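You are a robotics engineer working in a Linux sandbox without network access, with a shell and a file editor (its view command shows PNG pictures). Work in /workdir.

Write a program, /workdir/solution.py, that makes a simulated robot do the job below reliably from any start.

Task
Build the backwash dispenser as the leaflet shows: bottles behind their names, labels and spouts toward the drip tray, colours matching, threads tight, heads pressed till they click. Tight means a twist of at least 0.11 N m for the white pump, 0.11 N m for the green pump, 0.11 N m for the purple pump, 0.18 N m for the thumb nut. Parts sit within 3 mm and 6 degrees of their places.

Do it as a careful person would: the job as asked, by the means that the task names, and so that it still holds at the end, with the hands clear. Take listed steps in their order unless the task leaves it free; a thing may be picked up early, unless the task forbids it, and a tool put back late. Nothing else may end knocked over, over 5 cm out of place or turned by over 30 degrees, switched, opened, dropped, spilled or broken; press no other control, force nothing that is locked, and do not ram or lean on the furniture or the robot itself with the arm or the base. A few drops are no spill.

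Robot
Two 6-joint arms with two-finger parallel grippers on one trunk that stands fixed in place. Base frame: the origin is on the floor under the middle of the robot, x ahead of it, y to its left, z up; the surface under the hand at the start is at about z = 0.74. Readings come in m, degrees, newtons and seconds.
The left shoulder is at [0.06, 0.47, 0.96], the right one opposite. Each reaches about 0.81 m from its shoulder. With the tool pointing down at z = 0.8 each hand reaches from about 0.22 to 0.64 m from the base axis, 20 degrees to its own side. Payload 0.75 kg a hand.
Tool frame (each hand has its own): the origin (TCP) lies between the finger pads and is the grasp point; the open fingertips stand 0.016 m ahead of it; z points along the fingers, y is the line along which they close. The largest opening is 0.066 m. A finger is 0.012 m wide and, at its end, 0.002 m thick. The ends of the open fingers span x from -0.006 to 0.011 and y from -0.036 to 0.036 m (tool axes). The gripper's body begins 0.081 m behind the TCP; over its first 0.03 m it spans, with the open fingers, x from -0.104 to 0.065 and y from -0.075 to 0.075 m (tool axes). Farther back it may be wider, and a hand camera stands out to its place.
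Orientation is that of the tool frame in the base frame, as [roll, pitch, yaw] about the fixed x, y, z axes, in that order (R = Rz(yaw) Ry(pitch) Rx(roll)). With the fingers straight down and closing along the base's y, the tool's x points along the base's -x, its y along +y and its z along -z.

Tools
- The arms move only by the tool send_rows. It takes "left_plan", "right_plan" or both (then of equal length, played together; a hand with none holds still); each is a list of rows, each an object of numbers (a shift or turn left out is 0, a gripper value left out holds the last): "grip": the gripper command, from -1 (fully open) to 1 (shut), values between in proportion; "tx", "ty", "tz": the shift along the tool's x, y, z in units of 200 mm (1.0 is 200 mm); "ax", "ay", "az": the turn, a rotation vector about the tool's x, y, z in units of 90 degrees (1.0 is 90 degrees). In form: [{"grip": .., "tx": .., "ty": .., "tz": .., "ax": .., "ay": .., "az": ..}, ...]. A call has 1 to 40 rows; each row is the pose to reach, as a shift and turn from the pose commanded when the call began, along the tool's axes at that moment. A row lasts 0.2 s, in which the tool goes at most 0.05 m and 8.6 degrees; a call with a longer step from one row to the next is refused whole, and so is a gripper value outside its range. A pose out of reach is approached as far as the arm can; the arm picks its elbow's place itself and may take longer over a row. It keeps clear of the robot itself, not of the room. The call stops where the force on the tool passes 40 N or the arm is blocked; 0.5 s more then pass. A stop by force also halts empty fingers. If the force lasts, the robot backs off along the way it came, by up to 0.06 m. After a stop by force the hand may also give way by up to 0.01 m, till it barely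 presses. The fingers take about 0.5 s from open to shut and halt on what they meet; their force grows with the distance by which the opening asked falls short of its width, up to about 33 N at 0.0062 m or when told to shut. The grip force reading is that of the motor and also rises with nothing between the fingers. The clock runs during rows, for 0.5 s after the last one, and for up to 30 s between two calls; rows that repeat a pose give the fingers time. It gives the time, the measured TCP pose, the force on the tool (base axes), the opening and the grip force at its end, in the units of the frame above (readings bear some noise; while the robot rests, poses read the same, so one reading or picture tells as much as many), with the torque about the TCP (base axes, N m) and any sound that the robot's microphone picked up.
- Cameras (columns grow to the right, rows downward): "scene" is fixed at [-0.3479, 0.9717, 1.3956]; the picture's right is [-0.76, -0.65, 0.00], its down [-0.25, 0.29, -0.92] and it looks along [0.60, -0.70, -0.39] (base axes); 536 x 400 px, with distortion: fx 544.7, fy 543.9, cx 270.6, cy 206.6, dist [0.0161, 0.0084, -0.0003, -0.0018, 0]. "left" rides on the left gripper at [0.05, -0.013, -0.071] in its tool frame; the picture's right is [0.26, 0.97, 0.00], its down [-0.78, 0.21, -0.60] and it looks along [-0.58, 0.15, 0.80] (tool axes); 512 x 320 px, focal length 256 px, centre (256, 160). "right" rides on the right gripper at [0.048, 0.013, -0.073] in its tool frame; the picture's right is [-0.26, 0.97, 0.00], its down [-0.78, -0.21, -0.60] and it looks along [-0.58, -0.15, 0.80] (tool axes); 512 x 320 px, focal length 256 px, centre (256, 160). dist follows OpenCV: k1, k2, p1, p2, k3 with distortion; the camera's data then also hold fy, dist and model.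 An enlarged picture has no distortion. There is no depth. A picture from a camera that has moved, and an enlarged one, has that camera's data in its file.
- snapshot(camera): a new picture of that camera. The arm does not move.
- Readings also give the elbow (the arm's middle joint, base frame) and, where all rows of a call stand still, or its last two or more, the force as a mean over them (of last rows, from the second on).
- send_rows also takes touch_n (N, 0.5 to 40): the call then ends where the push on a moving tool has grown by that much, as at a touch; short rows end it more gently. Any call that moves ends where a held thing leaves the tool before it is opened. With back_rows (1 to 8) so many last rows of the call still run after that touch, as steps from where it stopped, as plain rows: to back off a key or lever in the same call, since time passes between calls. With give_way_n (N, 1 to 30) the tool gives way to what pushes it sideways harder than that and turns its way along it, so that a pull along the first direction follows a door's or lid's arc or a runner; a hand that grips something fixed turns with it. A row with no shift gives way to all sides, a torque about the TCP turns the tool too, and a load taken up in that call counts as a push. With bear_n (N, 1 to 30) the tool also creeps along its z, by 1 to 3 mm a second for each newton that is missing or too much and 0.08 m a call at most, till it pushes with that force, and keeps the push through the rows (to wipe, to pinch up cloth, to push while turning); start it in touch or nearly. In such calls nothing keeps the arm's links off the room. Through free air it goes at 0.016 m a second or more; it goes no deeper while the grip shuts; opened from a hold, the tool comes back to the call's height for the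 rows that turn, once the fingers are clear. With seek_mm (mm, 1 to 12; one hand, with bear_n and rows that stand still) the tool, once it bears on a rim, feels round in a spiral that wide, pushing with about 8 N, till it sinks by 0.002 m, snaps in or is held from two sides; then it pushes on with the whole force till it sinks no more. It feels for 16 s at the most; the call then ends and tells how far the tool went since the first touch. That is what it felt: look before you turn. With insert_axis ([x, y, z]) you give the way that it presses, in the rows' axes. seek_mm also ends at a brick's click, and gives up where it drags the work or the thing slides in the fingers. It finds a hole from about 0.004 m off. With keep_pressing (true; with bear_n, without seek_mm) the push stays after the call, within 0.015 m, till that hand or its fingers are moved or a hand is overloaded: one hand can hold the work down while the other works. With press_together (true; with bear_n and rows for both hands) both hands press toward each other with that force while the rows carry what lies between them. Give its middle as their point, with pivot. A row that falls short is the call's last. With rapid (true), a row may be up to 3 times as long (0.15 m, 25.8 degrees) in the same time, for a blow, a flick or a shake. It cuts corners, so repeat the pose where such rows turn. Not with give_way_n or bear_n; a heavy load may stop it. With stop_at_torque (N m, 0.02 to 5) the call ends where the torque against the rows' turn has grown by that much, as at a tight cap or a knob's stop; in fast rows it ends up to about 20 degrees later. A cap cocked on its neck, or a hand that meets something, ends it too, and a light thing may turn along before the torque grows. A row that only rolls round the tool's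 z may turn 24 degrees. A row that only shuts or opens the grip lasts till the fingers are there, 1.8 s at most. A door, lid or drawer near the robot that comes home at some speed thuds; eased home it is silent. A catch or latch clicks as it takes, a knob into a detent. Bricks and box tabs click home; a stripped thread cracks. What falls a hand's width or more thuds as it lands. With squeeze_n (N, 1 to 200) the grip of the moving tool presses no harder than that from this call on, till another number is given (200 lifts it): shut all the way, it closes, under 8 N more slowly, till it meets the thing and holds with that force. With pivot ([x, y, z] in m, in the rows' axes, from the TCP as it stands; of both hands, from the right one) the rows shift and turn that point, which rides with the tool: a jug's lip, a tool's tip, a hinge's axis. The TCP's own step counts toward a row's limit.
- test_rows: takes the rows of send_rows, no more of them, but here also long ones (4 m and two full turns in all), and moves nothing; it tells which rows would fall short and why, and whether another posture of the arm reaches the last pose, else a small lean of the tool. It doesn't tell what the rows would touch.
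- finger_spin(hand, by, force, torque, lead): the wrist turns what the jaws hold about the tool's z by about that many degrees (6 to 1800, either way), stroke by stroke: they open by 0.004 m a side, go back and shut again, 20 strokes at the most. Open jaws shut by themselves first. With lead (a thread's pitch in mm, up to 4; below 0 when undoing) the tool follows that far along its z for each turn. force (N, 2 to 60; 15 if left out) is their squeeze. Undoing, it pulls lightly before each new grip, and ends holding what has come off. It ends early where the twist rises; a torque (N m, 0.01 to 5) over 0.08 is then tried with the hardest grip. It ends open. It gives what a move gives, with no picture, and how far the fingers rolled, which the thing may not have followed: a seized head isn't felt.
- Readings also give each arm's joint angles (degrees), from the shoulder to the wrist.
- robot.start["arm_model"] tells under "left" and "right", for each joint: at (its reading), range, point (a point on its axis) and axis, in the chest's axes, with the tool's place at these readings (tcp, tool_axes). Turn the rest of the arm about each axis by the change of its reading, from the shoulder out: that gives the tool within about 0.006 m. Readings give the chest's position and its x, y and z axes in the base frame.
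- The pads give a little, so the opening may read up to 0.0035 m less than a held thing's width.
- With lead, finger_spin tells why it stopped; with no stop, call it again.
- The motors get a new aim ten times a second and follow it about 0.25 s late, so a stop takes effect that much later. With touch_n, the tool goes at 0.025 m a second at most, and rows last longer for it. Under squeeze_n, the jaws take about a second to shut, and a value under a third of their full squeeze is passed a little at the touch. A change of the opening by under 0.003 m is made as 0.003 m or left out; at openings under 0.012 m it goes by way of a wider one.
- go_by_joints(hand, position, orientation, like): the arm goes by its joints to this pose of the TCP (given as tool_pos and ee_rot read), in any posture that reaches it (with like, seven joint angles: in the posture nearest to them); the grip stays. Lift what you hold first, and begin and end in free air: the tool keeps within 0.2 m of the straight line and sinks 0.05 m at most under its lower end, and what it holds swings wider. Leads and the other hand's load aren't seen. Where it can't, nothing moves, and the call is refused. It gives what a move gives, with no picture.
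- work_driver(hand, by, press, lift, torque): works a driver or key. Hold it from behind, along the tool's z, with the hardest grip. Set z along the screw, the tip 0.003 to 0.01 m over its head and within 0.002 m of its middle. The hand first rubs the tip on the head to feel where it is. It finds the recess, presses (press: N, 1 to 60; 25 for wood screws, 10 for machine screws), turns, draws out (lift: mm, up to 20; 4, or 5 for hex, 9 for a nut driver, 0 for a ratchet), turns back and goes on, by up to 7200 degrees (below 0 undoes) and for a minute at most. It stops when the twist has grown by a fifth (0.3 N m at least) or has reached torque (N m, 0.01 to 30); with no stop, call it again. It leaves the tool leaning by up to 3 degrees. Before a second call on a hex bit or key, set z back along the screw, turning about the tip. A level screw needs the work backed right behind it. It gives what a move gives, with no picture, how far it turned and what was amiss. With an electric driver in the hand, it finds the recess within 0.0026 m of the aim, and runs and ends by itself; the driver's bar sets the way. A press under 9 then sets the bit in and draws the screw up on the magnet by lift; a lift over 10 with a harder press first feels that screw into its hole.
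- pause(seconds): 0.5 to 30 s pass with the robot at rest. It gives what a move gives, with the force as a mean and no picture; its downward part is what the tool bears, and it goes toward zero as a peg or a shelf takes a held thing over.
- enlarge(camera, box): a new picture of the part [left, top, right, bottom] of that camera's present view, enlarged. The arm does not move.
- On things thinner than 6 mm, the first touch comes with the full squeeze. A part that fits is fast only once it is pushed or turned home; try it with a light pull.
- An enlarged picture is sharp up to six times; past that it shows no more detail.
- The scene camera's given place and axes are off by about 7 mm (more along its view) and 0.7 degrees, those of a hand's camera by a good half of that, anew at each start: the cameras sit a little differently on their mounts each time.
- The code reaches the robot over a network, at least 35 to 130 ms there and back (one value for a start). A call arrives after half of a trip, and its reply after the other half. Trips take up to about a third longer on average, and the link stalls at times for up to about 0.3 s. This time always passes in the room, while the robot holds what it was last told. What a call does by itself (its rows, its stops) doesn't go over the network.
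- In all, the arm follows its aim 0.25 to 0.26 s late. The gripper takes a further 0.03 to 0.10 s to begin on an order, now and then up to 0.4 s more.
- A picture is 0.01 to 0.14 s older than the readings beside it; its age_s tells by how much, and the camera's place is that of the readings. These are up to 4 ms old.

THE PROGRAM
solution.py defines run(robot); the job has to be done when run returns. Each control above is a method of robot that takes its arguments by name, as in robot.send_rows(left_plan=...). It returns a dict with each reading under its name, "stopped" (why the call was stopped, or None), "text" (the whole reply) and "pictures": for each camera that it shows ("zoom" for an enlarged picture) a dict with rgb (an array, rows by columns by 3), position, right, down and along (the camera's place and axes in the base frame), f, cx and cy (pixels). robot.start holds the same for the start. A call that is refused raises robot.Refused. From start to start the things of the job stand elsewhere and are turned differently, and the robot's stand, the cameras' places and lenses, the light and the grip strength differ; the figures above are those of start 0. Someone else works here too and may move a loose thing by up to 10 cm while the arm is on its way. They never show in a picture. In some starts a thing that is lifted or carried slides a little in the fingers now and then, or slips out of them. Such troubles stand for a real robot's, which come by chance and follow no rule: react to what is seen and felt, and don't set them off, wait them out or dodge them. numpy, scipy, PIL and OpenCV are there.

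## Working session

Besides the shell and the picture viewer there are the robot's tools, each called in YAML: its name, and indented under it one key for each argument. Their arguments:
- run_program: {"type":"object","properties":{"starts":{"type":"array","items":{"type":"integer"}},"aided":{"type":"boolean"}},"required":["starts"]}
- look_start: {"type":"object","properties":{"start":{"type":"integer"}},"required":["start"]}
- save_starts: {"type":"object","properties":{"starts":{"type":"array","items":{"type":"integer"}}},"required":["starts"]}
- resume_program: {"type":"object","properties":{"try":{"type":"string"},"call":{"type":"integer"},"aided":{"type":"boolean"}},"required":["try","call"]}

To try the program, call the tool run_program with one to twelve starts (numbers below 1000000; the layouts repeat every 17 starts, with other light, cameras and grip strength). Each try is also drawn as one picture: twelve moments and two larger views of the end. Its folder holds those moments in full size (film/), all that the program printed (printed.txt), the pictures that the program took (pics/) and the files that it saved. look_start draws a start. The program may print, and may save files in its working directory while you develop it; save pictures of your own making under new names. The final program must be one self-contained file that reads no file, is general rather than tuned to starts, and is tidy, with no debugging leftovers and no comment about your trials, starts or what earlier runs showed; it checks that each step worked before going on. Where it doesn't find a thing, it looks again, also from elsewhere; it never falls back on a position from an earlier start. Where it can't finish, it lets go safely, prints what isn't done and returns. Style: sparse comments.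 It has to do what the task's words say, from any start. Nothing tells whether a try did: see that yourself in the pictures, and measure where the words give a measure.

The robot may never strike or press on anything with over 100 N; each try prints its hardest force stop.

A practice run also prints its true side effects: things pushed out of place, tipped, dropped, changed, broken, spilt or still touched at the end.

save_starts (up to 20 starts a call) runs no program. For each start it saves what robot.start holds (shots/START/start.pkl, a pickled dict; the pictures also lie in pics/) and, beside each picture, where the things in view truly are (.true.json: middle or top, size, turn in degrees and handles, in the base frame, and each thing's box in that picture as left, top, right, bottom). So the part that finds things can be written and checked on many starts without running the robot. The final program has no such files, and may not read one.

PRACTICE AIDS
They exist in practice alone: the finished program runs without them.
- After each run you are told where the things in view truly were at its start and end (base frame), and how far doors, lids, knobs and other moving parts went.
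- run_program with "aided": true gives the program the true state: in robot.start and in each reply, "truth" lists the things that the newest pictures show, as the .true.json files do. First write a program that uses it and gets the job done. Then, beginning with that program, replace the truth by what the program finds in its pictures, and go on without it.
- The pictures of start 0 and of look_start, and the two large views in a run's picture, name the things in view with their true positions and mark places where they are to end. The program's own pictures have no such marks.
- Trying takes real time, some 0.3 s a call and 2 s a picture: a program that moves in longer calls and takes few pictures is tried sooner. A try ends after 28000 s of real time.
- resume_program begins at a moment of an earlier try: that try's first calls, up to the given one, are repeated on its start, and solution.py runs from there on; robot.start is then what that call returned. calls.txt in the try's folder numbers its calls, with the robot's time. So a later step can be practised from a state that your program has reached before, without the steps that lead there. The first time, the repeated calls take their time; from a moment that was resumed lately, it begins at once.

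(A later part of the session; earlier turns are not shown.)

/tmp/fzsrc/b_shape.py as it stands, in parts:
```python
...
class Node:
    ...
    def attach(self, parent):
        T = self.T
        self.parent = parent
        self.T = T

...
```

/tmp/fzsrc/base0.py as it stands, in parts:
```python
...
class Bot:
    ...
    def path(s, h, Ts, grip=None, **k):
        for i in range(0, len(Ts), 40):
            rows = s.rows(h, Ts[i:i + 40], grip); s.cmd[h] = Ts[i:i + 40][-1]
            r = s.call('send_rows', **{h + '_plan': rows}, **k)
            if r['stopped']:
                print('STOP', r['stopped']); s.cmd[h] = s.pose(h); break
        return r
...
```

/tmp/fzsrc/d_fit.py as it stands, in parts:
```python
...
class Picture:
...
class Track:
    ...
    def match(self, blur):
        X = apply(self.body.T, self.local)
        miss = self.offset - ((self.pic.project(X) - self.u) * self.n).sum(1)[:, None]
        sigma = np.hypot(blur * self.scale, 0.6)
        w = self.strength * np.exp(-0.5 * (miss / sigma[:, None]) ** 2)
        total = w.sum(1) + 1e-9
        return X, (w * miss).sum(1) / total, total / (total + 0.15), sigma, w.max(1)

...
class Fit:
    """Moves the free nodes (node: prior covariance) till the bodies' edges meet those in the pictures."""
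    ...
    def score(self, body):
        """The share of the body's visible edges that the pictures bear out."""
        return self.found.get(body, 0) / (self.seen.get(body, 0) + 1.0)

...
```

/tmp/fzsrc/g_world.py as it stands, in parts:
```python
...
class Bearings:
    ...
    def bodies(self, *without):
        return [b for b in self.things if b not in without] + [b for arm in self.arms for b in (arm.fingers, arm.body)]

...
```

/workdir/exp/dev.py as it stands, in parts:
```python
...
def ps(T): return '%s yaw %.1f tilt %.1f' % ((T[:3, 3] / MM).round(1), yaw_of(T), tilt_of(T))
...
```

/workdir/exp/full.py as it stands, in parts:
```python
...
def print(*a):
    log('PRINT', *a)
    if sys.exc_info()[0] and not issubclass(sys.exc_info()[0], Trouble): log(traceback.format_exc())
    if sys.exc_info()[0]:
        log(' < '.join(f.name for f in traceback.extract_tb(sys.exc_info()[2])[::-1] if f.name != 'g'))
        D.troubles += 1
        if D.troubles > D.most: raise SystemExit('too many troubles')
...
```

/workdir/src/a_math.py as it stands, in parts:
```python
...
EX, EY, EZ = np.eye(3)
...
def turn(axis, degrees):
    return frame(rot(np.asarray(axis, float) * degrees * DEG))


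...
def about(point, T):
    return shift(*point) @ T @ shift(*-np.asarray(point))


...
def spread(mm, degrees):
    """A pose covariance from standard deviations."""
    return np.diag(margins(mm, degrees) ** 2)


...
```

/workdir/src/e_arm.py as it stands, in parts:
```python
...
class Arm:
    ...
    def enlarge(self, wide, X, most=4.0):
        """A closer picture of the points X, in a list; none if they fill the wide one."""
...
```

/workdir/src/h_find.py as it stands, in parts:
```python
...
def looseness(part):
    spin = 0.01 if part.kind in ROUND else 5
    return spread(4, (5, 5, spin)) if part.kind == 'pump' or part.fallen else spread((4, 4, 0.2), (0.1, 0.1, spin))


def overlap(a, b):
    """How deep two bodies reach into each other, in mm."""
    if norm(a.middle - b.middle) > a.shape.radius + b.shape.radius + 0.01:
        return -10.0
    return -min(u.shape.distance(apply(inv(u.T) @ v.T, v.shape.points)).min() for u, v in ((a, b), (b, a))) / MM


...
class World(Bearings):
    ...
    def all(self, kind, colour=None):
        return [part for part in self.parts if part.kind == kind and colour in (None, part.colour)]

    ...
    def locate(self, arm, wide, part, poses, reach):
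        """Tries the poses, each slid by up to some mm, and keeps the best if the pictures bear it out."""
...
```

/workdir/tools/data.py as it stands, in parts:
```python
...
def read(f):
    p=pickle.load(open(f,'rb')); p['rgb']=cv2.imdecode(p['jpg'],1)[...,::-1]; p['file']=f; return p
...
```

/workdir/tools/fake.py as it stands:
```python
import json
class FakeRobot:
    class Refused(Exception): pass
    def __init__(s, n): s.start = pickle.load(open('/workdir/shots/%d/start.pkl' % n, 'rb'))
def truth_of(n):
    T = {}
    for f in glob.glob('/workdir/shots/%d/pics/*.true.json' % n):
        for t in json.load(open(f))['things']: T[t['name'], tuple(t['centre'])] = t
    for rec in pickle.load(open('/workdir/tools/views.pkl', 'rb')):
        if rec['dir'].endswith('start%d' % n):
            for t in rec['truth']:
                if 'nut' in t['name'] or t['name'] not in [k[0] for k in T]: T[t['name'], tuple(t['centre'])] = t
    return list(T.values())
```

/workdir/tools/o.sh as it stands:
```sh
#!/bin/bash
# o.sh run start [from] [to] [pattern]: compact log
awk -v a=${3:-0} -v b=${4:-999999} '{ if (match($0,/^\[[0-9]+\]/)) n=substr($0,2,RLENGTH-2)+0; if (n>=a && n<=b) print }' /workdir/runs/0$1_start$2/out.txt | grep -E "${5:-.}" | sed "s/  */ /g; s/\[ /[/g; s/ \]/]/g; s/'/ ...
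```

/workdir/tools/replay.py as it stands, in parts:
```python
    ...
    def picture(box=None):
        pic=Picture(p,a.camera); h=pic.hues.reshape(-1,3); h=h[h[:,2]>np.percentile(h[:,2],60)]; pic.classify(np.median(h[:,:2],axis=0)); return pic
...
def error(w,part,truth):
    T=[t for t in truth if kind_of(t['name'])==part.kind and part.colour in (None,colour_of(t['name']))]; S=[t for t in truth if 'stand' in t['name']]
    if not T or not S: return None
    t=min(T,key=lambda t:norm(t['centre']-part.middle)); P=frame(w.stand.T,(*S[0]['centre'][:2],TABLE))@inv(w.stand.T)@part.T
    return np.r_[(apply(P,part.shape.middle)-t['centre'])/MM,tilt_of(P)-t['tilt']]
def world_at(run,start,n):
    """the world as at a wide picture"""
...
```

```bash
cd /workdir && sed -n 1,82p src/c_models.py; cat src/j_clear.py
```

```text
# ---------------------------------------------------------------- the parts and the hand (mm)
# The stand's x points away from the robot, its y to the left. Labels and spouts face -x.

PLATE, ROW, PITCH, POST, TRAY_X = 12.0, 36.0, 70.0, 128.0, -24.0
BAR_Z, STUD_TOP = 108.0, 128.0


def built(build, *args):
    s = Shape()
    build(s, *args)
    return s.done()


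def stand_shape(s):
    s.block(pm(75.85), pm(145.7), (3.7, PLATE), 1.1, pol=1)
    pockets = [(TRAY_X, 0, 23.8, 106.8, 18.3)]
    for y in (-PITCH, 0, PITCH):
        s.rect((-72.3, -55.65), pm(31.4, y), 12.6, pol=-1)
        pockets.append((ROW, y, 27.65, 27.65, 21.2))
    for x, y, width, length, z in pockets:
        s.rect(pm(width, x), pm(length, y), z - 2.6, weight=0.25)
        s.rect(*s.walls(pm(width, x), pm(length, y), (PLATE, z), 2, 2.6), z, weight=0.25)
    for y in (-POST, POST):
        s.drum(PLATE, BAR_Z, 6.3, at=(ROW, y))
        s.ring(BAR_Z, 6.3, (ROW, y), 1)
        s.drum(BAR_Z, STUD_TOP - 1.5, 2.95, at=(ROW, y))
        s.ring(STUD_TOP, 2.6, (ROW, y), 1, 1.5)


def bottle_shape(s, label):
    s.paint(AMBER, (-14, 0, 14), (-14, 0, 14), 90)
    s.hull([(a * x, b * y, z) for a in (-1, 1) for b in (-1, 1) for w, z in ((26, 0), (26, 92), (22, 96))
            for x, y in ((w, w - 4), (w - 4, w))])
    s.uprights(pm(26.05), pm(26.05), (3, 92), 8.8)
    s.rect(pm(26), pm(26), 0, -1, 3.2, trim=6)
    s.rect(pm(26), pm(26), 94.2, 1, 3.2, trim=6)
    s.drum(96, 124, 12.3)
    s.ring(124, 12.3, up=1)
    s.ring(124, 8.8, pol=1)
    for k, z in ((-1, 17.5), (1, 77.8)) if label else ():
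        s.edge((-26, k * 18.3, 17.5), (-26, k * 18.3, 77.8), (0, k, 0), pol=-1)
        s.edge((-26, -18, z), (-26, 18, z), (0, 0, k), pol=-1)


def bar_shape(s):
    s.paint(WHITE, pm(11), (-138, -115, -95, -35, 35, 95, 115, 138), 7)
    s.block(pm(21), pm(144), (0, 8))
    for y, r in ((-PITCH, 13.3), (0, 13.3), (PITCH, 13.3), (-POST, 3.4), (POST, 3.4)):
        s.ring(8, r, (0, y))


def tray_shape(s):
    s.paint(DARK, pm(12), (-98, -75, -40, 0, 40, 75, 98), 9)
    s.box(pm(23), pm(105), (0, 2.5))
    s.walls(pm(21), pm(103), (0, 16.5), 2)
    s.rect(pm(23.2), pm(105.1), 18.3, 1, 2.7, trim=3)
    s.rect(pm(23.2), pm(105.1), 0, -1, 2.7, weight=0.4, trim=3)
    for k in (-1, 1):
        s.edge((k * 21, -100, 16.5), (k * 21, 100, 16.5), (-k, 0, 1))
        s.edge((-18, k * 103, 16.5), (18, k * 103, 16.5), (0, -k, 1))


def grid_shape(s):
    s.paint(DARK, 0, (-39, -31, 31, 39), 23)
    s.paint(WHITE | DARK, pm(10), (-95, -65, 0, 65, 95), 12)
    s.box(pm(19), pm(101), (0, 14))
    s.rect(pm(19.1), pm(101), 14, 1)
    s.rect(pm(19.1), pm(101), 0, -1, 0.2, weight=0.5)
    for y in (-35, 35):
        s.block(pm(7.5), pm(12, y), (14, 30.3), 3.7, pol=1, weight=2, foot=0.3)
    for x in (-14, -7, 0, 7, 14):
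        s.rect(pm(2, x), pm(96.5), 14, pol=1, weight=0.15)


def nut_shape(s):
    s.paint(BRASS, pm(6), pm(6), 11)
    s.drum(4.6, 16.5, 13.7)
    s.drum(0, 4.6, 8, outline=0)
    s.ring(17, 13.7, up=1, radius=1.5)
    s.ring(4.6, 13.7, up=-1, weight=0.7)


# ---------------------------------------------------------------- fetching parts

SLOT = dict(white=PITCH, green=0, purple=-PITCH)
RISE = dict(tray=0.035, grid=0.05, bottle=0.06, bar=0.045, nut=0.04, pump=0.125, head=0.035)
COLLAR_Z, HEAD_Z = 122.2, 29.0


def swerve(start, goals):
    """A cost for turning a part more than it has to be."""
    turns = np.array([norm(rvec(inv(start) @ T)) for T in goals])
    return (turns - turns.min()) / 2.5


def footprint(body, T):
    """The room that a body takes up as it is lifted."""
    return [Node(shift(z=z * MM) @ T, None, body.shape) for z in range(6, 45, 6)]


def rides(part, holder):
    """Whether the part's bulk rests on the holder's foot."""
    x, y, z = apply(inv(holder.T) @ part.T, 10 * MM * EZ) / MM
    return part.kind in SMALL and abs(x) < 39 and abs(y) < 99 and z > (21 if part.kind == 'pump' else 16)


class Fetching(Handling):
    def __init__(self, robot):
        super().__init__(robot)
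        self.holder_trail = []

    def place(self, part):
        """Where the part belongs."""
        y = SLOT.get(part.colour, 0)
        if part.kind == 'nut':
            y = POST if part is self.all('nut')[0] else -POST
        x, z = dict(tray=(TRAY_X, PLATE), grid=(TRAY_X, PLATE + 4), bottle=(ROW, PLATE), bar=(ROW, BAR_Z),
                    nut=(ROW, BAR_Z + 8), pump=(ROW, COLLAR_Z), head=(ROW, COLLAR_Z + HEAD_Z))[part.kind]
        return self.stand.T @ shift(x * MM, y * MM, z * MM)

    def goals(self, part):
        step = dict(bottle=360, head=360, nut=10, pump=10).get(part.kind, 180)
        return [self.place(part) @ turn(EZ, yaw) for yaw in range(0, 360, step)]

    def stops(self, part, avoid, sideways=False, slack=0):
        """Free places on the table for the part, askew by about so many degrees, and what speaks against each."""
        space, lyings = Space([b for b in self.things if b is not part] + list(avoid), self.bounds), [np.eye(4)]
        if sideways or part.kind == 'pump':
            axis, tilt = part.T[:3, 2], dict(pump=86, bottle=90, bar=50).get(part.kind, 102)
            lyings = [align(axis, apply(turn(EZ, way) @ turn(EY, tilt), EZ)) @ frame(part.T) @ shift(z=-10 * MM)
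                      for way in ([heading(axis)] if abs(axis[2]) < 0.7 or part.kind == 'bar' else range(0, 360, 45))]
        poses, costs = [], []
        for x, y in itertools.product(np.arange(-0.22, 0, 0.035), np.sinh(np.arange(-7, 8) * 0.25) * 0.16):
            for yaw in range(0, 360, 30):
                lying = untwist(self.chance.normal(0, margins(0, slack))) @ lyings[self.chance.integers(len(lyings))]
                T = self.bench @ flat(x, y, 0, yaw) @ grounded(part.shape, lying)
                C = apply(T, part.shape.corners)
                base = C[part.shape.corners[:, 2] >= 0]
                if self.inland(base).min() > 0.015 and C[:, 0].min() > 0.21:
                    room = space.room(part.shape, T, 0.05)[0]
                    if room > 12:
                        poses.append(T)
                        costs.append(((50 - room) / 30) ** 2 + max(0.09 - self.inland(base).min(), 0) / 0.04)
        if not poses:
            raise Trouble(f'there is no room to put the {part} down')
        return poses, np.array(costs)

    def plan(self, part, avoid=None):
        """The next move for a part; with bodies to avoid, it is one to a place on the table."""
        planner, goals, rise = Planner(self.arms, part, self.space(part)), self.goals(part), RISE[part.kind]
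        toppled = part.kind != 'pump' and tilt_of(part.T) > 25
        move = planner.direct(part.T, goals, rise, extra=swerve(part.T, goals)) if avoid is None and not toppled else None
        if not move or move.cost > 5:
            stops, costs = self.stops(part, avoid or ())
            limit = move.cost - 2.5 if move else np.inf
            move = planner.relay(part.T, stops, costs + swerve(part.T, stops), goals, rise, limit) or move
            if toppled and not move and part.kind not in ('tray', 'grid'):
                lying, costs = self.stops(part, avoid or (), True)
                falls_flat = part.kind == 'bar'
                move = planner.relay(part.T, lying, costs, (lying if falls_flat else stops)[::5], 0.04)
        return move

    def access(self, part, without=(), extra=()):
        bodies = [b for b in self.things if b is not part and b not in without] + list(extra)
        return Planner(self.arms, part, Space(bodies, self.bounds)).easiest([part.T])

    def in_the_way(self, part, spare):
        """The loose things that keep the hand from the part, and the room that it needs."""
        near = [b for b in self.loose() if b not in (part, spare) and norm(b.middle - part.middle) < 0.28]
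        above = [b for b in near if b.kind == 'pump' and part.kind != 'holder'
                 and max(overlap(b, f) for f in footprint(part, part.T)) > 0]
        least, hand = self.access(part, near)
        if not hand:
            raise Trouble(f'the {part} is out of reach')
        if self.access(part, above)[0] < least + 4:
            near = above
        for b in sorted(near, key=lambda b: -b.shape.radius):
            bearable = max(least + 2, 7) if b.kind == 'holder' else least + 4
            if b not in above and self.access(part, [c for c in near if c is not b])[0] < bearable:
                near = [c for c in near if c is not b]
        hand = self.access(part, near)[1]
        return near, [Node(shift(z=-z) @ hand.T, None, hand.shape) for z in (0, 0.02)]

    def uncover(self, part, avoid=(), depth=0, spare=None):
        blockers, room = self.in_the_way(part, spare) if depth < 3 else ([], [])
        for b in sorted(blockers, key=lambda b: b.kind == 'holder'):
            if b.kind == 'holder':
                self.shift_holder(b, part, [*avoid, *room], depth)
            else:
                self.set_aside(b, [*avoid, *room], depth + 1)

    def holder_moves(self, holder, part):
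        """What the holder can sweep, sliding along its length or swinging by one end, and the things in the way."""
        slides = [[about(r * EX, turn(EZ, side * d / r / DEG)) for d in np.arange(0.02, 0.3, 0.02)]
                  for side in pm(1) for r in np.sign(-holder.T[0, 0]) * np.array([100, 0.6, 0.3])]
        swings = [[about(y * EY, turn(EZ, side * a)) for a in range(10, 91, 10)] for side in pm(1) for y in pm(0.04)]
        others = [b for b in self.things if b not in (holder, part) and not rides(b, holder)]
        for way, pushes in zip(slides + swings, [False] * 6 + [not rides(part, holder)] * 4):
            swept = []
            for T in way:
                swept = swept + [Node(holder.T @ T, None, holder.shape)]
                hit = [b for b in others if max(overlap(b, s) for s in swept) > -8]
                if (any(b.kind not in SMALL or b.parent for b in hit) or self.inland(swept[-1].p) < 0.065
                        or pushes and overlap(part, swept[-1]) > max(overlap(part, holder), -3) + 1):
                    break
                yield swept, hit

    def shift_holder(self, holder, part, avoid, depth):
        """Moves the holder till the part can be reached."""
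        planner, best, home = Planner(self.arms, holder, self.space(*self.loose())), (np.inf,), part.T
        riders = [b for b in self.loose() if rides(b, holder)]
        for swept, hit in list(self.holder_moves(holder, part)):
            motion = swept[-1].T @ inv(holder.T)
            part.T = motion @ home if part in riders else home
            cost = self.access(part, self.loose(), swept[-2:])[0] + 1.5 * len(hit) + 0.1 * len(swept)
            part.T = home
            if cost < best[0]:
                move = planner.along([holder.T] + [s.T for s in swept])
                cost += 0.3 * (move.cost if move else 12 + planner.easiest([swept[-1].T], 0)[0])
            best = min(best, (cost, swept, hit, motion), key=lambda b: b[0])
        if best[0] == np.inf:
            raise Trouble(f'the holder cannot be got away from the {part}')
        _, swept, hit, motion = best
        for b in hit:
            if self.access(b, [c for c in self.loose() if c is not holder])[0] < 20:
                self.set_aside(b, [*avoid, *swept], depth + 1)
        self.uncover(holder, [*avoid, *swept], depth + 1, part)
        touched = [b for b in self.loose() if b is not holder and max(overlap(b, s) for s in swept) > -10]
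        self.holder_trail.append(holder.T)
        self.rough.update(touched)
        self.drag(holder, swept[-1].T)
        for b in riders:
            b.T = motion @ b.T
        for b in touched:
            self.inspect(b)

    def drag(self, holder, goal):
        for _ in range(6):
            goal = min((goal, goal @ turn(EZ, 180)), key=lambda T: abs(yaw_of(inv(T) @ holder.T)))
            if norm(holder.p - goal[:3, 3]) < 0.018 and abs(yaw_of(inv(goal) @ holder.T)) < 8:
                return
            planner = Planner(self.arms, holder, self.space(holder))
            moves = [(planner.along([glide(holder.T, goal, share * k / 6) for k in range(7)]), share)
                     for share in (1, 0.75, 0.5, 0.3)]
            move = min(moves, key=lambda m: m[0].cost - 25 * m[1] if m[0] else np.inf)[0]
            if not move:
                break
            if self.take(holder, move):
                *via, target = [self.carrying(move.arm, glide(holder.T, move.goal, k / 6)) for k in range(1, 7)]
                self.haul(move.arm, target, via)
                self.withdraw(move.arm, self.release(move.arm))
                holder.T = flat(*holder.p[:2], TABLE, yaw_of(holder.T))
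            self.inspect(holder)
        raise Trouble('the holder does not go where it should')

    def draw_in(self, bottle):
        """Drags a bottle that has fallen out of reach nearer."""
        planner, best = Planner(self.arms, bottle, self.space(bottle)), (np.inf, None)
        raised, lower = shift(z=TABLE + 0.08 - bottle.p[2]) @ bottle.T, shift(z=-0.025)
        for bearing, length in itertools.product(range(-60, 61, 15), (0.05, 0.08)):
            step = apply(turn(EZ, bearing), -length * EX)
            way = [shift(*share * step) @ raised for share in (0, 0.5, 1)]
            if min(planner.space.room(bottle.shape, T)[0] for T in way) > 5 and (move := planner.along([bottle.T] + way)):
                cost = move.cost + min(planner.easiest([lower @ move.goal])[0], 40) + 100 * step[0]
                best = min(best, (cost, move), key=lambda b: b[0])
        move = best[1]
        if move and self.take(bottle, move):
            *via, end = [T @ move.grasp for T in (raised, move.goal, lower @ move.goal)]
            move.arm.slide(end, 0.12, via, free=False)
            self.withdraw(move.arm, self.release(move.arm))
            self.lose(bottle)
            self.regain()
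            self.inspect(bottle)

    def fetch(self, part, avoid=None, depth=0):
        """Lifts the part for its next move, which it returns."""
        for _ in range(5):
            self.regain()
            if part in self.rough or part.fallen:
                self.inspect(part)
            if part.kind == 'bottle' and tilt_of(part.T) > 45 and self.access(part, self.loose())[0] > 20:
                self.draw_in(part)
            if part.kind == 'bottle' and tilt_of(part.T) < 25 and not self.seek_label(part):
                part.T, part.faces, avoid = part.T @ turn(EZ, 90 * min(part.faces)), {0, 1, 2, 3}, avoid or ()
            self.uncover(part, avoid or (), depth)
            move = self.plan(part, avoid)
            if move and self.take(part, move):
                self.lift(move.arm, max(self.depth_in_seat(part), 0.05))
                return move
            self.rough.add(part)
        raise Trouble(f'the {part} cannot be picked up')

    def depth_in_seat(self, part):
        """How far the part has to rise to be clear of its seat."""
        d = part.p - self.place(part)[:3, 3]
        return max(RISE[part.kind] - d[2], 0) if norm(d[:2]) < 0.03 else 0

    def carry(self, arm, goal, grasp, rise, choice):
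        """Takes the held part to some height over the goal, or over another of a choice if it has slid in the fingers."""
        for attempt in range(3):
            if goal is None or (np.abs(twist(grasp @ arm.load)) > margins(6, 6)).any():
                goals, costs = choice()
                planner, ease = Planner(self.arms, arm.held, self.space(arm.held)), shift(z=5 * MM)
                cost, hand = planner.easiest(ease @ goals, rise - 5 * MM, costs + swerve(arm.held.T, goals))
                if cost > 40:
                    return None
                goal, grasp = inv(ease) @ hand.T @ arm.load, inv(arm.load)
            elif attempt:
                break
            self.go(arm, arm.joints(self.carrying(arm, shift(z=rise) @ goal)), 0.7)
            self.measure(arm)
        return goal

    def lay_down(self, arm, goal=None, grasp=None, avoid=()):
        part = arm.held
        lying = tilt_of(part.T if goal is None else goal) > 40 and part.kind not in ('tray', 'grid')
        for sideways, slack in (lying, 0), (lying, 0), (not lying and part.kind in SMALL, 0), (lying, 8), (lying, 20):
            goal = self.carry(arm, goal, grasp, 0.04, lambda: self.stops(part, avoid, sideways, slack))
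            if goal is not None:
                self.put_down(arm, goal)
                if slack:
                    part.fallen = True
                    self.lose(part)
                    self.regain()
                return
        raise Trouble(f'the {part} cannot be put down')

    def set_aside(self, part, avoid, depth=0):
        move = self.fetch(part, avoid, depth)
        self.lay_down(move.arm, move.goal, move.grasp, avoid)

    def bring(self, part):
        """Gets the part over its seat; gives the arm that holds it and its goal."""
        for _ in range(6):
            move = self.fetch(part)
            if not move.then:
                move.goal = self.carry(move.arm, move.goal, move.grasp, RISE[part.kind], lambda: (self.goals(part), 0))
                if move.goal is not None:
                    return move.arm, move.goal
            self.lay_down(move.arm, move.goal, move.grasp)
        raise Trouble(f'no grasp takes the {part} to its place')
```

```bash
cd /workdir && for s in 220 224 236; do echo == $s; W=190 tools/o.sh 51 $s 0 99999 "PRINT|Error|left the tool|locate|recheck|examine" | head -24; done
```

```text
== 220
[93] recheck (True, holder, False, [601.8 -301. 740.] yaw -2.2 tilt 0.1)
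[96] recheck (True, bottle, False, [446.9 222.6 740.] yaw 38.1 tilt 0.1)
[99] recheck (True, bottle, False, [349.3 210. 740.] yaw 15.0 tilt 0.1)
[103] recheck (True, green bottle, False, [438. 409.7 740.] yaw 178.4 tilt 0.0)
[106] recheck (True, tray, False, [343.4 -140. 739.9] yaw 168.7 tilt 0.1)
[109] recheck (True, grid, False, [364.7 411.7 740.] yaw -4.1 tilt 0.1)
[111] recheck (True, bar, False, [583.9 357.2 754.] yaw -1.0 tilt 0.0)
[114] recheck (True, nut, False, [398.5 30.9 740.] yaw 0.0 tilt 0.0)
[118] recheck (True, white head, False, [523.2 -356.1 740.] yaw -35.2 tilt 0.0)
[129] PRINT MISPLACE [440.8 2.6 782.4] yaw 147.6 tilt 0.5 [500.8 13.6 752.] yaw -179.6 tilt 0.0
[270] examine (False, grid)
[270] PRINT Trouble: the grid does not sit right.
[279] examine (False, tray)
[283] recheck (True, grid, False, [498.2 17.2 760.8] yaw 3.1 tilt 15.4)
[305] recheck (True, tray, False, [502.4 6.4 753.8] yaw -178.6 tilt 6.5)
[313] examine (False, tray)
[317] recheck (True, tray, False, [501.6 7.9 754.] yaw -179.2 tilt 6.2)
[338] PRINT Trouble: the tray does not show in the fingers.
[353] recheck (False, tray, True, [339. -176.3 740.] yaw 0.3 tilt 0.0)
[387] recheck (True, grid, False, [412.7 -118.7 740.] yaw 0.7 tilt 0.0)
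[413] recheck (True, holder, False, [602. -302.4 740.] yaw -2.1 tilt 0.1)
[416] recheck (True, purple bottle, False, [448.8 222. 740.] yaw -141.9 tilt 0.1)
[419] recheck (True, white bottle, False, [348.5 209.9 740.] yaw 13.8 tilt 0.1)
[423] recheck (True, green bottle, False, [437.5 410.4 740.] yaw 179.0 tilt 0.0)
== 224
[96] recheck (True, holder, False, [564.3 -336.2 740.] yaw 177.1 tilt 0.1)
[99] recheck (True, purple bottle, False, [403.6 141.4 740.] yaw 8.7 tilt 0.1)
[103] recheck (True, green bottle, False, [387. 341.4 740.] yaw -149.3 tilt 0.0)
[106] recheck (True, white bottle, False, [468.3 311.3 740.] yaw 9.0 tilt 0.1)
[109] recheck (True, tray, False, [388.8 -148.8 740.] yaw 178.4 tilt 0.1)
[112] recheck (True, grid, False, [282.8 -90. 740.] yaw -5.0 tilt 0.0)
[114] recheck (True, bar, False, [573.6 284.8 754.] yaw 173.1 tilt 0.0)
[118] recheck (True, nut, False, [264.5 -382.7 740.] yaw 0.0 tilt 0.0)
[121] recheck (True, green pump, False, [321.4 -427.1 757.1] yaw 113.6 tilt 81.3)
[124] recheck (True, green head, False, [476.5 -398.2 740.] yaw 0.8 tilt 0.0)
[135] PRINT MISPLACE [464.7 -41.8 778.8] yaw -167.4 tilt 0.0 [501.4 -30. 752.] yaw 177.0 tilt 0.0
[216] examine (False, grid)
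[216] PRINT Trouble: the grid does not sit right.
[226] examine (False, tray)
[230] recheck (True, grid, False, [500.5 -29.6 751.] yaw -3.7 tilt 0.6)
[249] recheck (True, tray, False, [500. -36.4 752.1] yaw 176.8 tilt 4.1)
[257] examine (False, tray)
[261] recheck (True, tray, False, [499.4 -31.9 745.5] yaw 177.2 tilt 11.6)
[321] recheck (True, purple head, False, [440.1 -281.2 740.] yaw 150.3 tilt 0.0)
[324] recheck (True, green pump, False, [322.2 -429.3 756.4] yaw 113.6 tilt 81.2)
[327] recheck (True, green head, False, [476.8 -398.8 740.] yaw 0.5 tilt 0.0)
[330] recheck (True, white head, False, [354.4 -296.9 740.] yaw -8.3 tilt 0.0)
[363] recheck (True, tray, True, [494.8 -30.1 743.2] yaw 176.2 tilt 5.4)
[377] recheck (True, tray, False, [495.7 -26. 751.7] yaw 173.7 tilt 9.2)
== 236
[81] recheck (True, holder, False, [556.8 -315.2 740.] yaw 4.1 tilt 0.0)
[84] recheck (True, purple bottle, False, [559.4 231.9 740.] yaw -7.4 tilt 0.0)
[88] recheck (True, green bottle, False, [431.6 374.9 740.] yaw -1.5 tilt 0.0)
[91] recheck (True, white bottle, False, [583.5 346.2 740.] yaw 92.4 tilt 0.1)
[94] recheck (True, tray, False, [357.5 -124.5 739.9] yaw 154.9 tilt 0.0)
[97] recheck (True, bar, False, [668.5 338. 754.] yaw 174.9 tilt 0.1)
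[101] recheck (True, green pump, False, [643.7 -327.4 756.8] yaw 174.7 tilt 86.6)
[127] PRINT MISPLACE [477.6 5.4 783.3] yaw -171.2 tilt 0.5 [504.3 8.7 752.] yaw 175.0 tilt 0.0
[365] examine (False, grid)
[365] PRINT Trouble: the grid does not sit right.
[374] examine (False, tray)
[378] recheck (True, grid, False, [506.1 12.9 752.6] yaw 174.5 tilt 0.5)
[396] recheck (True, tray, False, [499.6 10. 745.6] yaw 173.0 tilt 5.0)
[404] examine (False, tray)
[408] recheck (True, tray, False, [499.6 1.7 744.3] yaw 175.0 tilt 13.1)
[415] * send_rows stopped in row 6 (right hand): the held thing left the tool; the commanded pose is now the None
[415] PRINT Trouble: the tray slipped out.
[426] examine (False, tray)
[430] recheck (True, tray, False, [496.8 4.7 745.] yaw 174.8 tilt 7.0)
[445] recheck (True, tray, False, [495.3 8.7 751.] yaw 173.4 tilt 8.4)
[459] recheck (True, tray, False, [504.2 0.2 754.6] yaw 175.5 tilt 3.9)
[471] recheck (True, tray, False, [502.7 1.9 755.8] yaw 175.0 tilt 3.8)
[482] recheck (True, tray, False, [504.2 2.8 754.1] yaw 175.5 tilt 4.8)
[491] PRINT Trouble: the tray cannot be picked up.
```

```bash
cd /workdir && for s in 223 235 227; do echo == $s; W=190 tools/o.sh 51 $s 120 99999 "PRINT|Error|left the tool|recheck \(\w+, (tray|grid)|examine" | head -14; done; ls runs/051_start220/p0030* runs/051_start224/p0024[5-9]* runs/051_start236/p0039*; cat tools/data.py | head -40; cat exp/spies.py
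```

```text
== 223
[131] PRINT MISPLACE [528.8 17.6 783.1] yaw -158.5 tilt 0.2 [545.3 23.7 752.] yaw 176.9 tilt 0.0
[281] PRINT Trouble: the left arm cannot get there.
[299] examine (False, tray)
[303] recheck (False, tray, False, [505.5 0.8 754.7] yaw 20.6 tilt 12.7)
[306] recheck (True, grid, False, [425.4 66.8 739.9] yaw -3.3 tilt 0.0)
[328] recheck (True, tray, True, [500.1 6.9 750.4] yaw 20.7 tilt 13.6)
== 235
[127] recheck (True, tray, False, [423.8 -138.7 740.] yaw 168.0 tilt 0.0)
[130] recheck (True, grid, False, [341.3 192.8 740.] yaw 28.1 tilt 0.0)
[167] PRINT MISPLACE [522.5 2.7 781.6] yaw -157.7 tilt 0.2 [543.4 15.9 752.] yaw -173.9 tilt 0.0
[318] PRINT Trouble: the left arm cannot get there.
[341] examine (False, tray)
[345] recheck (True, tray, False, [529.5 -14.4 756.5] yaw -165.1 tilt 4.1)
[347] recheck (True, tray, False, [530.4 -14.5 756.1] yaw -165.3 tilt 1.5)
== 227
[139] recheck (True, tray, False, [307.8 -175. 740.] yaw 176.9 tilt 0.1)
[142] recheck (True, grid, False, [281. 74.4 740.] yaw 11.3 tilt 0.0)
[178] PRINT MISPLACE [415.8 -14.7 781.4] yaw 160.6 tilt 0.1 [463.7 -36.4 752.] yaw -178.6 tilt 0.0
[269] * send_rows stopped in row 10 (right hand): the held thing left the tool; the commanded pose is now th None
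[269] PRINT Trouble: the grid slipped out.
[281] examine (True, grid)
runs/051_start220/p00304w.pkl
runs/051_start220/p00305z.pkl
runs/051_start220/p00307w.pkl
runs/051_start220/p00308w.pkl
runs/051_start224/p00248w.pkl
runs/051_start224/p00249z.pkl
runs/051_start236/p00395w.pkl
runs/051_start236/p00396z.pkl
runs/051_start236/p00398w.pkl
runs/051_start236/p00399w.pkl
"""exec after load(): access to dev runs"""
_d=open('/workdir/exp/dev.py').read()
exec(_d[_d.index('def ps('):_d.index('def note_truth')])
exec(open('/workdir/tools/fake.py').read())
cv2.setNumThreads(1)
def read(f):
    p=pickle.load(open(f,'rb')); p['rgb']=cv2.imdecode(p['jpg'],1)[...,::-1]; p['file']=f; return p
SURVEYS={int(d.split('start')[1])%17:d for d in sorted(glob.glob('/workdir/runs/01[123]_*'))}
def log_of(d): return pickle.load(open(d+'/log.pkl','rb'))
def true_parts(d, pumps=False):
    return [Part(kind_of(t['name']),true_pose(t),colour_of(t['name'])) for t in log_of(d)['truth'].values() if abs(t['centre'][1])<0.68 and kind_of(t['name']) not in (None,) + (() if pumps else ('pump',))]
def big_of(f):
    """the tour view f stitched from its 3x3 tiles, as picture data"""
    k=int(f[-10:-5]); p=read(f); Z=[read(f[:-10]+'%05dz.pkl'%(k+1+i)) for i in range(9)]; K=3
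    big=np.zeros((320*K,512*K,3),np.uint8)
    for z in Z:
        s=p['f']*K/z['f']; M=np.array([[s,0,p['cx']*K-.5-s*(z['cx']-.5)],[0,s,p['cy']*K-.5-s*(z['cy']-.5)]])
        im=cv2.warpAffine(z['rgb'],M,big.shape[1::-1],flags=cv2.INTER_CUBIC,borderMode=cv2.BORDER_REPLICATE); l,t,r,b=np.array(z['box'])*K; A=im[t:b,l:r]
        B=p['rgb'][t//K:b//K,l//K:r//K]; a=cv2.resize(A,B.shape[1::-1],interpolation=cv2.INTER_AREA); m=(a.max(2)<250)&(B.mean(2)>.7*np.percentile(B.mean(2),95))
        big[t:b,l:r]=np.clip(A*(np.median(B[m]/(a[m]+.5),axis=0) if m.sum()>20 else B.mean()/a.mean()),0,255)
    return dict(p,rgb=big,f=p['f']*K,cx=p['cx']*K,cy=p['cy']*K)
def replay_calibration(n, cls):
    """a world calibrated from the stored stand views of layout n; also gives those views"""
    d=SURVEYS[n]; w=cls(FakeRobot(n)); ns=[int(l[1:l.index(']')]) for l in open(d+'/out.txt') if 'sight_stand' in l]; views=[]; cache='/workdir/tmp/cal%d.pkl'%n
    for a in w.arms: a.update=lambda a=a: setattr(a.hand,'rel',a.pose(a.q))
    for k in ns:
        z=glob.glob(d+'/p%05dz.pkl'%k); p=read(d+'/p%05dw.pkl'%(k-len(z))); a=w.arms[p['arm']=='right']; views.append(p)
        a.q=p['q']; a.update(); a.camera.rel=p['mount']; a.enlarge=lambda *x:[Picture(read(f),a.camera) for f in z]
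        if not os.path.exists(cache): w.sight_stand(a,Picture(p,a.camera),30 if w.sightings else 120)
        del a.enlarge
    if not os.path.exists(cache): pickle.dump((w.stand.T,[(a.errors,a.casts) for a in w.arms]),open(cache,'wb'))
    w.stand.T,E=pickle.load(open(cache,'rb')); w.bench=w.stand.T
    for a,e in zip(w.arms,E): a.errors,a.casts=e
    return w,views
def stage(w,f):
    """makes the arm's camera show the stored tour view f"""
    p=read(f); a=w.arms[p['arm']=='right']; a.q=p['q']; a.fix=np.zeros(6); a.update(); big=[]
    def call(name,camera,box=None):
        if box is None: return dict(pictures={camera:p})
        if not big: big.append(big_of(f))
spy(Handling, 'track', lambda r, w, arm, part, *a: (bool(r), part, '%.2f %.0f' % w.note[:2], tw(w.note[2]), tw(w.note[3])))
spy(Handling, 'measure', lambda r, w, arm, *a: ('%.2f %.0f' % (r, w.note[0]), tw(w.note[1]), 'sd', tw(w.note[2]), 'gap %.1f' % arm.gap, arm.force))
spy(Handling, 'find_stand', lambda r, w, arm: (arm, '%.2f' % w.note[0], tw(w.note[1]), ps(w.stand.T)))
spy(Handling, 'take', lambda r, w, p, m: (r, p, 'gap %.1f of %.1f' % (m.arm.gap, m.width), tw(twist(inv(p.T @ m.grasp) @ m.arm.hand.T))))
spy(Fetching, 'plan', lambda m, w, p, *a: m and '==== %s %s cost %.1f %s grasp %s lean %.0f/%.0f q %s %s' % (p, m.arm, m.cost, 'relay' if m.then else 'direct', ps(m.grasp), 180 - tilt_of(p.T @ m.grasp), 180 - tilt_of(m.goal @ m.grasp), m.arm.joints(p.T @ m.grasp).round(), m.arm.joints(m.goal @ m.grasp).round()))
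spy(World, 'discover', lambda r, w, arm, wide: (arm, wide.n, w.missing()))
spy(World, 'recheck', lambda r, w, part, *a: (r, part, part in w.rough, ps(part.T)))
spy(Fetching, 'drag', lambda r, w, h, goal: (ps(h.T), ps(goal)))
def true_off(part):
    """truth of the part in the true stand's axes"""
    T = [t for t in D.truth.values() if kind_of(t['name']) == part.kind and part.colour in (None, colour_of(t['name'])) and t['n'] > D.n - 5]
    if not T or 'dispenser stand' not in D.truth: return ''
    t = min(T, key=lambda t: norm(t['centre'] - part.middle)); S = D.truth['dispenser stand']
    P = frame(D.w.stand.T, (*S['centre'][:2], TABLE)) @ inv(D.w.stand.T) @ part.T
    return 'err %s tilt %s' % (((apply(P, part.shape.middle) - t['centre']) / MM).round(1), t['tilt'])
spy(Job, 'sight', lambda f, w, arm, part, seat, *a: '%s sc %.2f F %s %s' % (w.off(part, seat.T), f, arm.force, true_off(part)))
_edge = Arm.edge
def edge(self, T, scale, point):
    r = _edge(self, T, scale, point); m = -self.miss(getattr(self, 'final', T), point)
    D.edges and log('   e', (m / margins(1, 1)).round(1), self.taut[:3].round(1), self.force)
    return r
Arm.edge = edge
_sink = Arm.sink
def sink(self, T, *a, **k):
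    self.final = T; r = _sink(self, T, *a, **k); del self.final; log('sink', r, (-self.miss(T, a[1]) / margins(1, 1)).round(1), self.force); return r
Arm.sink = sink
spy(Arm, 'wiggle', lambda r, a, T, point, *b, **k: ((-a.miss(T, point) / margins(1, 1)).round(1), a.force))
def START(): return int(os.getcwd().split("start")[-1]) if "start" in os.getcwd() else 0
def truth_of(part):
    T = [t for t in D.w.link.reading.get('truth') or [] if kind_of(t['name']) == part.kind]
    t = min(T, key=lambda t: norm(t['centre'] - part.middle)) if T else None
    return t and (t['centre'], t['foot_top_z'], t['yaw'], t['tilt'])
spy(Handling, 'find_hand', lambda f, w, arm, *a, **k: (tw(w.note), ' '.join('%s %.2f/%.0f' % (b.kind, f.score(b), s) for b, s in f.seen.items() if s > 8)))
spy(Job, 'wrench', lambda r, w, p: (p, r[0], 'lean %.0f' % (180 - tilt_of(r[1])), r[2], r[0].joints(shift(*p.p) @ r[1]).round(), r[0].joints(shift(*p.p) @ turn(EZ, -r[2]) @ r[1]).round()))
_swing = Job.swing
def swing(w, arm, H, axis, start, end, *a, **k):
    r = _swing(w, arm, H, axis, start, end, *a, **k)
    if end < start: log('stroke', end, k.get('stop_at_torque'), bool(r), 'tz %.2f went %.0f' % (arm.torque[2], yaw_of(arm.hand.T @ inv(H))), (apply(inv(w.stand.T), axis) / MM).round(1), arm.gap)
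    return r
Job.swing = swing
spy(Job, 'examine', lambda r, w, p: (r, p))
spy(Handling, 'haul', lambda r, w, arm, T, *a: (tw(arm.miss(T, (0, 0, 0))), arm.force, arm.gap))
```

```bash
cd /workdir && sed -n '/def walls/,/def drum/p' src/b_shape.py; cat > tmp/m70.py <<'E'
exec(open('/workdir/tools/replay.py').read())
import re
for d in sorted(glob.glob('/workdir/runs/0[345]*_start*')):
    if not os.path.exists(d+'/out.txt'): continue
    run,start=int(d.split('/')[-1][:3]),int(d.split('start')[1])
    if run<35: continue
    for l in open(d+'/out.txt'):
        m=re.match(r'\[(\d+)\] recheck \(True, tray, \w+, \[(.*?)\] yaw (\S+) tilt (\S+)\)',l)
        if not m: continue
        p=np.array(m[2].split(),float)
        if p[2]<742: continue
        n=int(m[1]); Z=[read(f) for f in glob.glob(d+'/p%05dz.pkl'%n)]; k=n-len(Z)
        try: w,arm=world_at(run,start,k)
        except Exception as e: print('skip',d,n,e); continue
        arm.enlarge=lambda *a:[Picture(z,arm.camera) for z in Z]
        tray,=w.all('tray'); tray.fallen=True; tray.attach(None); wide=arm.picture(); pics=arm.enlarge() or [wide]
        poses = [about(tray.middle, turn(EZ, k * 4)) @ tray.T for k in (-1, 0, 1)]
        r=w.locate(arm,wide,tray,poses,20)
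        others=w.bodies(tray)
        f=Fit(pics,[tray],{tray:looseness(tray),arm.hand: spread((1, 1, 2.5), 0.3)},others,2.5); sc=f.score(tray)
        tray.attach(arm.hand)
        for span in (6,3): a=Fit(pics+[wide],[w.stand],{arm.hand:spread(3,.3)},others+[tray],span)
        a=Fit(pics,[w.stand],{},others+[tray],2); b=Fit(pics,[w.stand],{},others,2)
        hid=b.seen[w.stand]-a.seen[w.stand]; fo=b.found[w.stand]-a.found[w.stand]
        tray.attach(None)
        print(run,start,n,r,ps(tray.T),'score %.2f'%sc,'stand %.2f %.2f hid %.0f found %.2f'%(a.score(w.stand),b.score(w.stand),hid,fo/hid),'sunk %.1f'%overlap(tray,w.stand), error(w,tray,read(d+'/p%05dw.pkl'%k)['truth'] or []))
E
python tmp/m70.py
```

```text
    def walls(self, x, y, z, thick, bevel=0.0):
        X, Y = (x[0] - thick, x[1] + thick), (y[0] - thick, y[1] + thick)
        heights = (z[0], z[1] - bevel, *z)
        for i in (0, 1):
            self.hull([(u, v, w) for v in Y for u, w in zip((x[i], x[i], X[i], X[i]), heights)])
            self.hull([(u, v, w) for u in X for v, w in zip((y[i], y[i], Y[i], Y[i]), heights)])
        return X, Y

    def done(self):
        planes = [np.unique(ConvexHull(h).equations.round(6), axis=0) for h in self.hulls]
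        self.planes = np.vstack(planes).astype(np.float32)
        self.starts = np.cumsum([0] + [len(p) for p in planes[:-1]])
        self.corners = np.vstack(self.hulls)
        self.lo, self.hi = self.corners.min(0), self.corners.max(0)
        self.middle = (self.lo + self.hi) / 2
        self.radius = norm(self.corners - self.middle).max()
        self.edges = np.vstack(self.rows) if self.rows else np.zeros((0, 14))
        return self

    def points(self):
        step, out = np.clip(self.radius / 12, 4 * MM, 20 * MM), []
        for hull in self.hulls:
            X = []
            for a, b, c in hull[ConvexHull(hull).simplices]:
                n = int(2 * norm(np.array([a - b, b - c, c - a])).max() / step) + 1
                i, j = np.tril_indices(n + 1)
                X.append(a + np.outer(i / n, b - a) + np.outer(j / n, c - b))
            X = np.vstack(X)
            X = X[np.argsort(-norm((X - hull.mean(0)) / np.ptp(hull, axis=0)))]
            out.append(X[np.unique(np.round(X / step), axis=0, return_index=True)[1]])
        return np.vstack(out)

    def distance(self, X):
        """A lower bound on each point's distance to the shape; negative inside."""
        d = X.astype(np.float32) @ self.planes[:, :3].T + self.planes[:, 3]
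        return np.maximum.reduceat(d, self.starts, axis=1).min(1)

    def hides(self, eye, X, grow):
        """Whether the shape, grown by some length, lies between the eye and each point."""
        a = self.planes[:, :3] @ eye.astype(np.float32) + self.planes[:, 3] - np.float32(grow)
        b = (X - eye).astype(np.float32) @ self.planes[:, :3].T + np.float32(1e-12)
        t = -a / b
        enter = np.maximum.reduceat(np.where(b < 0, t, 0), self.starts, axis=1)
        leave = np.minimum.reduceat(np.where(b > 0, t, 1), self.starts, axis=1)
        return (np.maximum(enter, 0) < np.minimum(leave, 1)).any(1)


def pm(half, middle=0.0):
    return middle - half, middle + half


class Node:
    """A pose relative to a parent, with a shape if it is a body."""

    def __init__(self, rel, parent=None, shape=None, eye=None):
        self.rel, self.parent, self.shape, self.colour = rel, parent, shape, None
        self.eye = eye      # a camera that the body carries, and hides nothing from

    @property
    def T(self):
        return self.rel if self.parent is None else self.parent.T @ self.rel

    @T.setter
    def T(self, T):
        self.rel = T if self.parent is None else inv(self.parent.T) @ T

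    @property
    def p(self):
        return self.T[:3, 3]

    @property
    def middle(self):
        return apply(self.T, self.shape.middle)

    @property
    def tints(self):
        return np.where(self.shape.tints == OWN, TINTS.get(self.colour, 0), self.shape.tints)

    def attach(self, parent):
        T = self.T
        self.parent = parent
        self.T = T

    def chain(self):
        return [self] + (self.parent.chain() if self.parent else [])
```

```bash
cd /workdir && grep -h "recheck (True, tray" runs/051_start220/out.txt | head -3; cat tools/o.sh
```

```text
[106] recheck (True, tray, False, '[ 343.4 -140.   739.9] yaw 168.7 tilt 0.1')
[305] recheck (True, tray, False, '[502.4   6.4 753.8] yaw -178.6 tilt 6.5')
[317] recheck (True, tray, False, '[501.6   7.9 754. ] yaw -179.2 tilt 6.2')
#!/bin/bash
# o.sh run start [from] [to] [pattern]: compact log
awk -v a=${3:-0} -v b=${4:-999999} '{ if (match($0,/^\[[0-9]+\]/)) n=substr($0,2,RLENGTH-2)+0; if (n>=a && n<=b) print }' /workdir/runs/0$1_start$2/out.txt | grep -E "${5:-.}" | sed "s/  */ /g; s/\[ /[/g; s/ \]/]/g; s/'//g; s/array//" | cut -c1-${W:-170}
```

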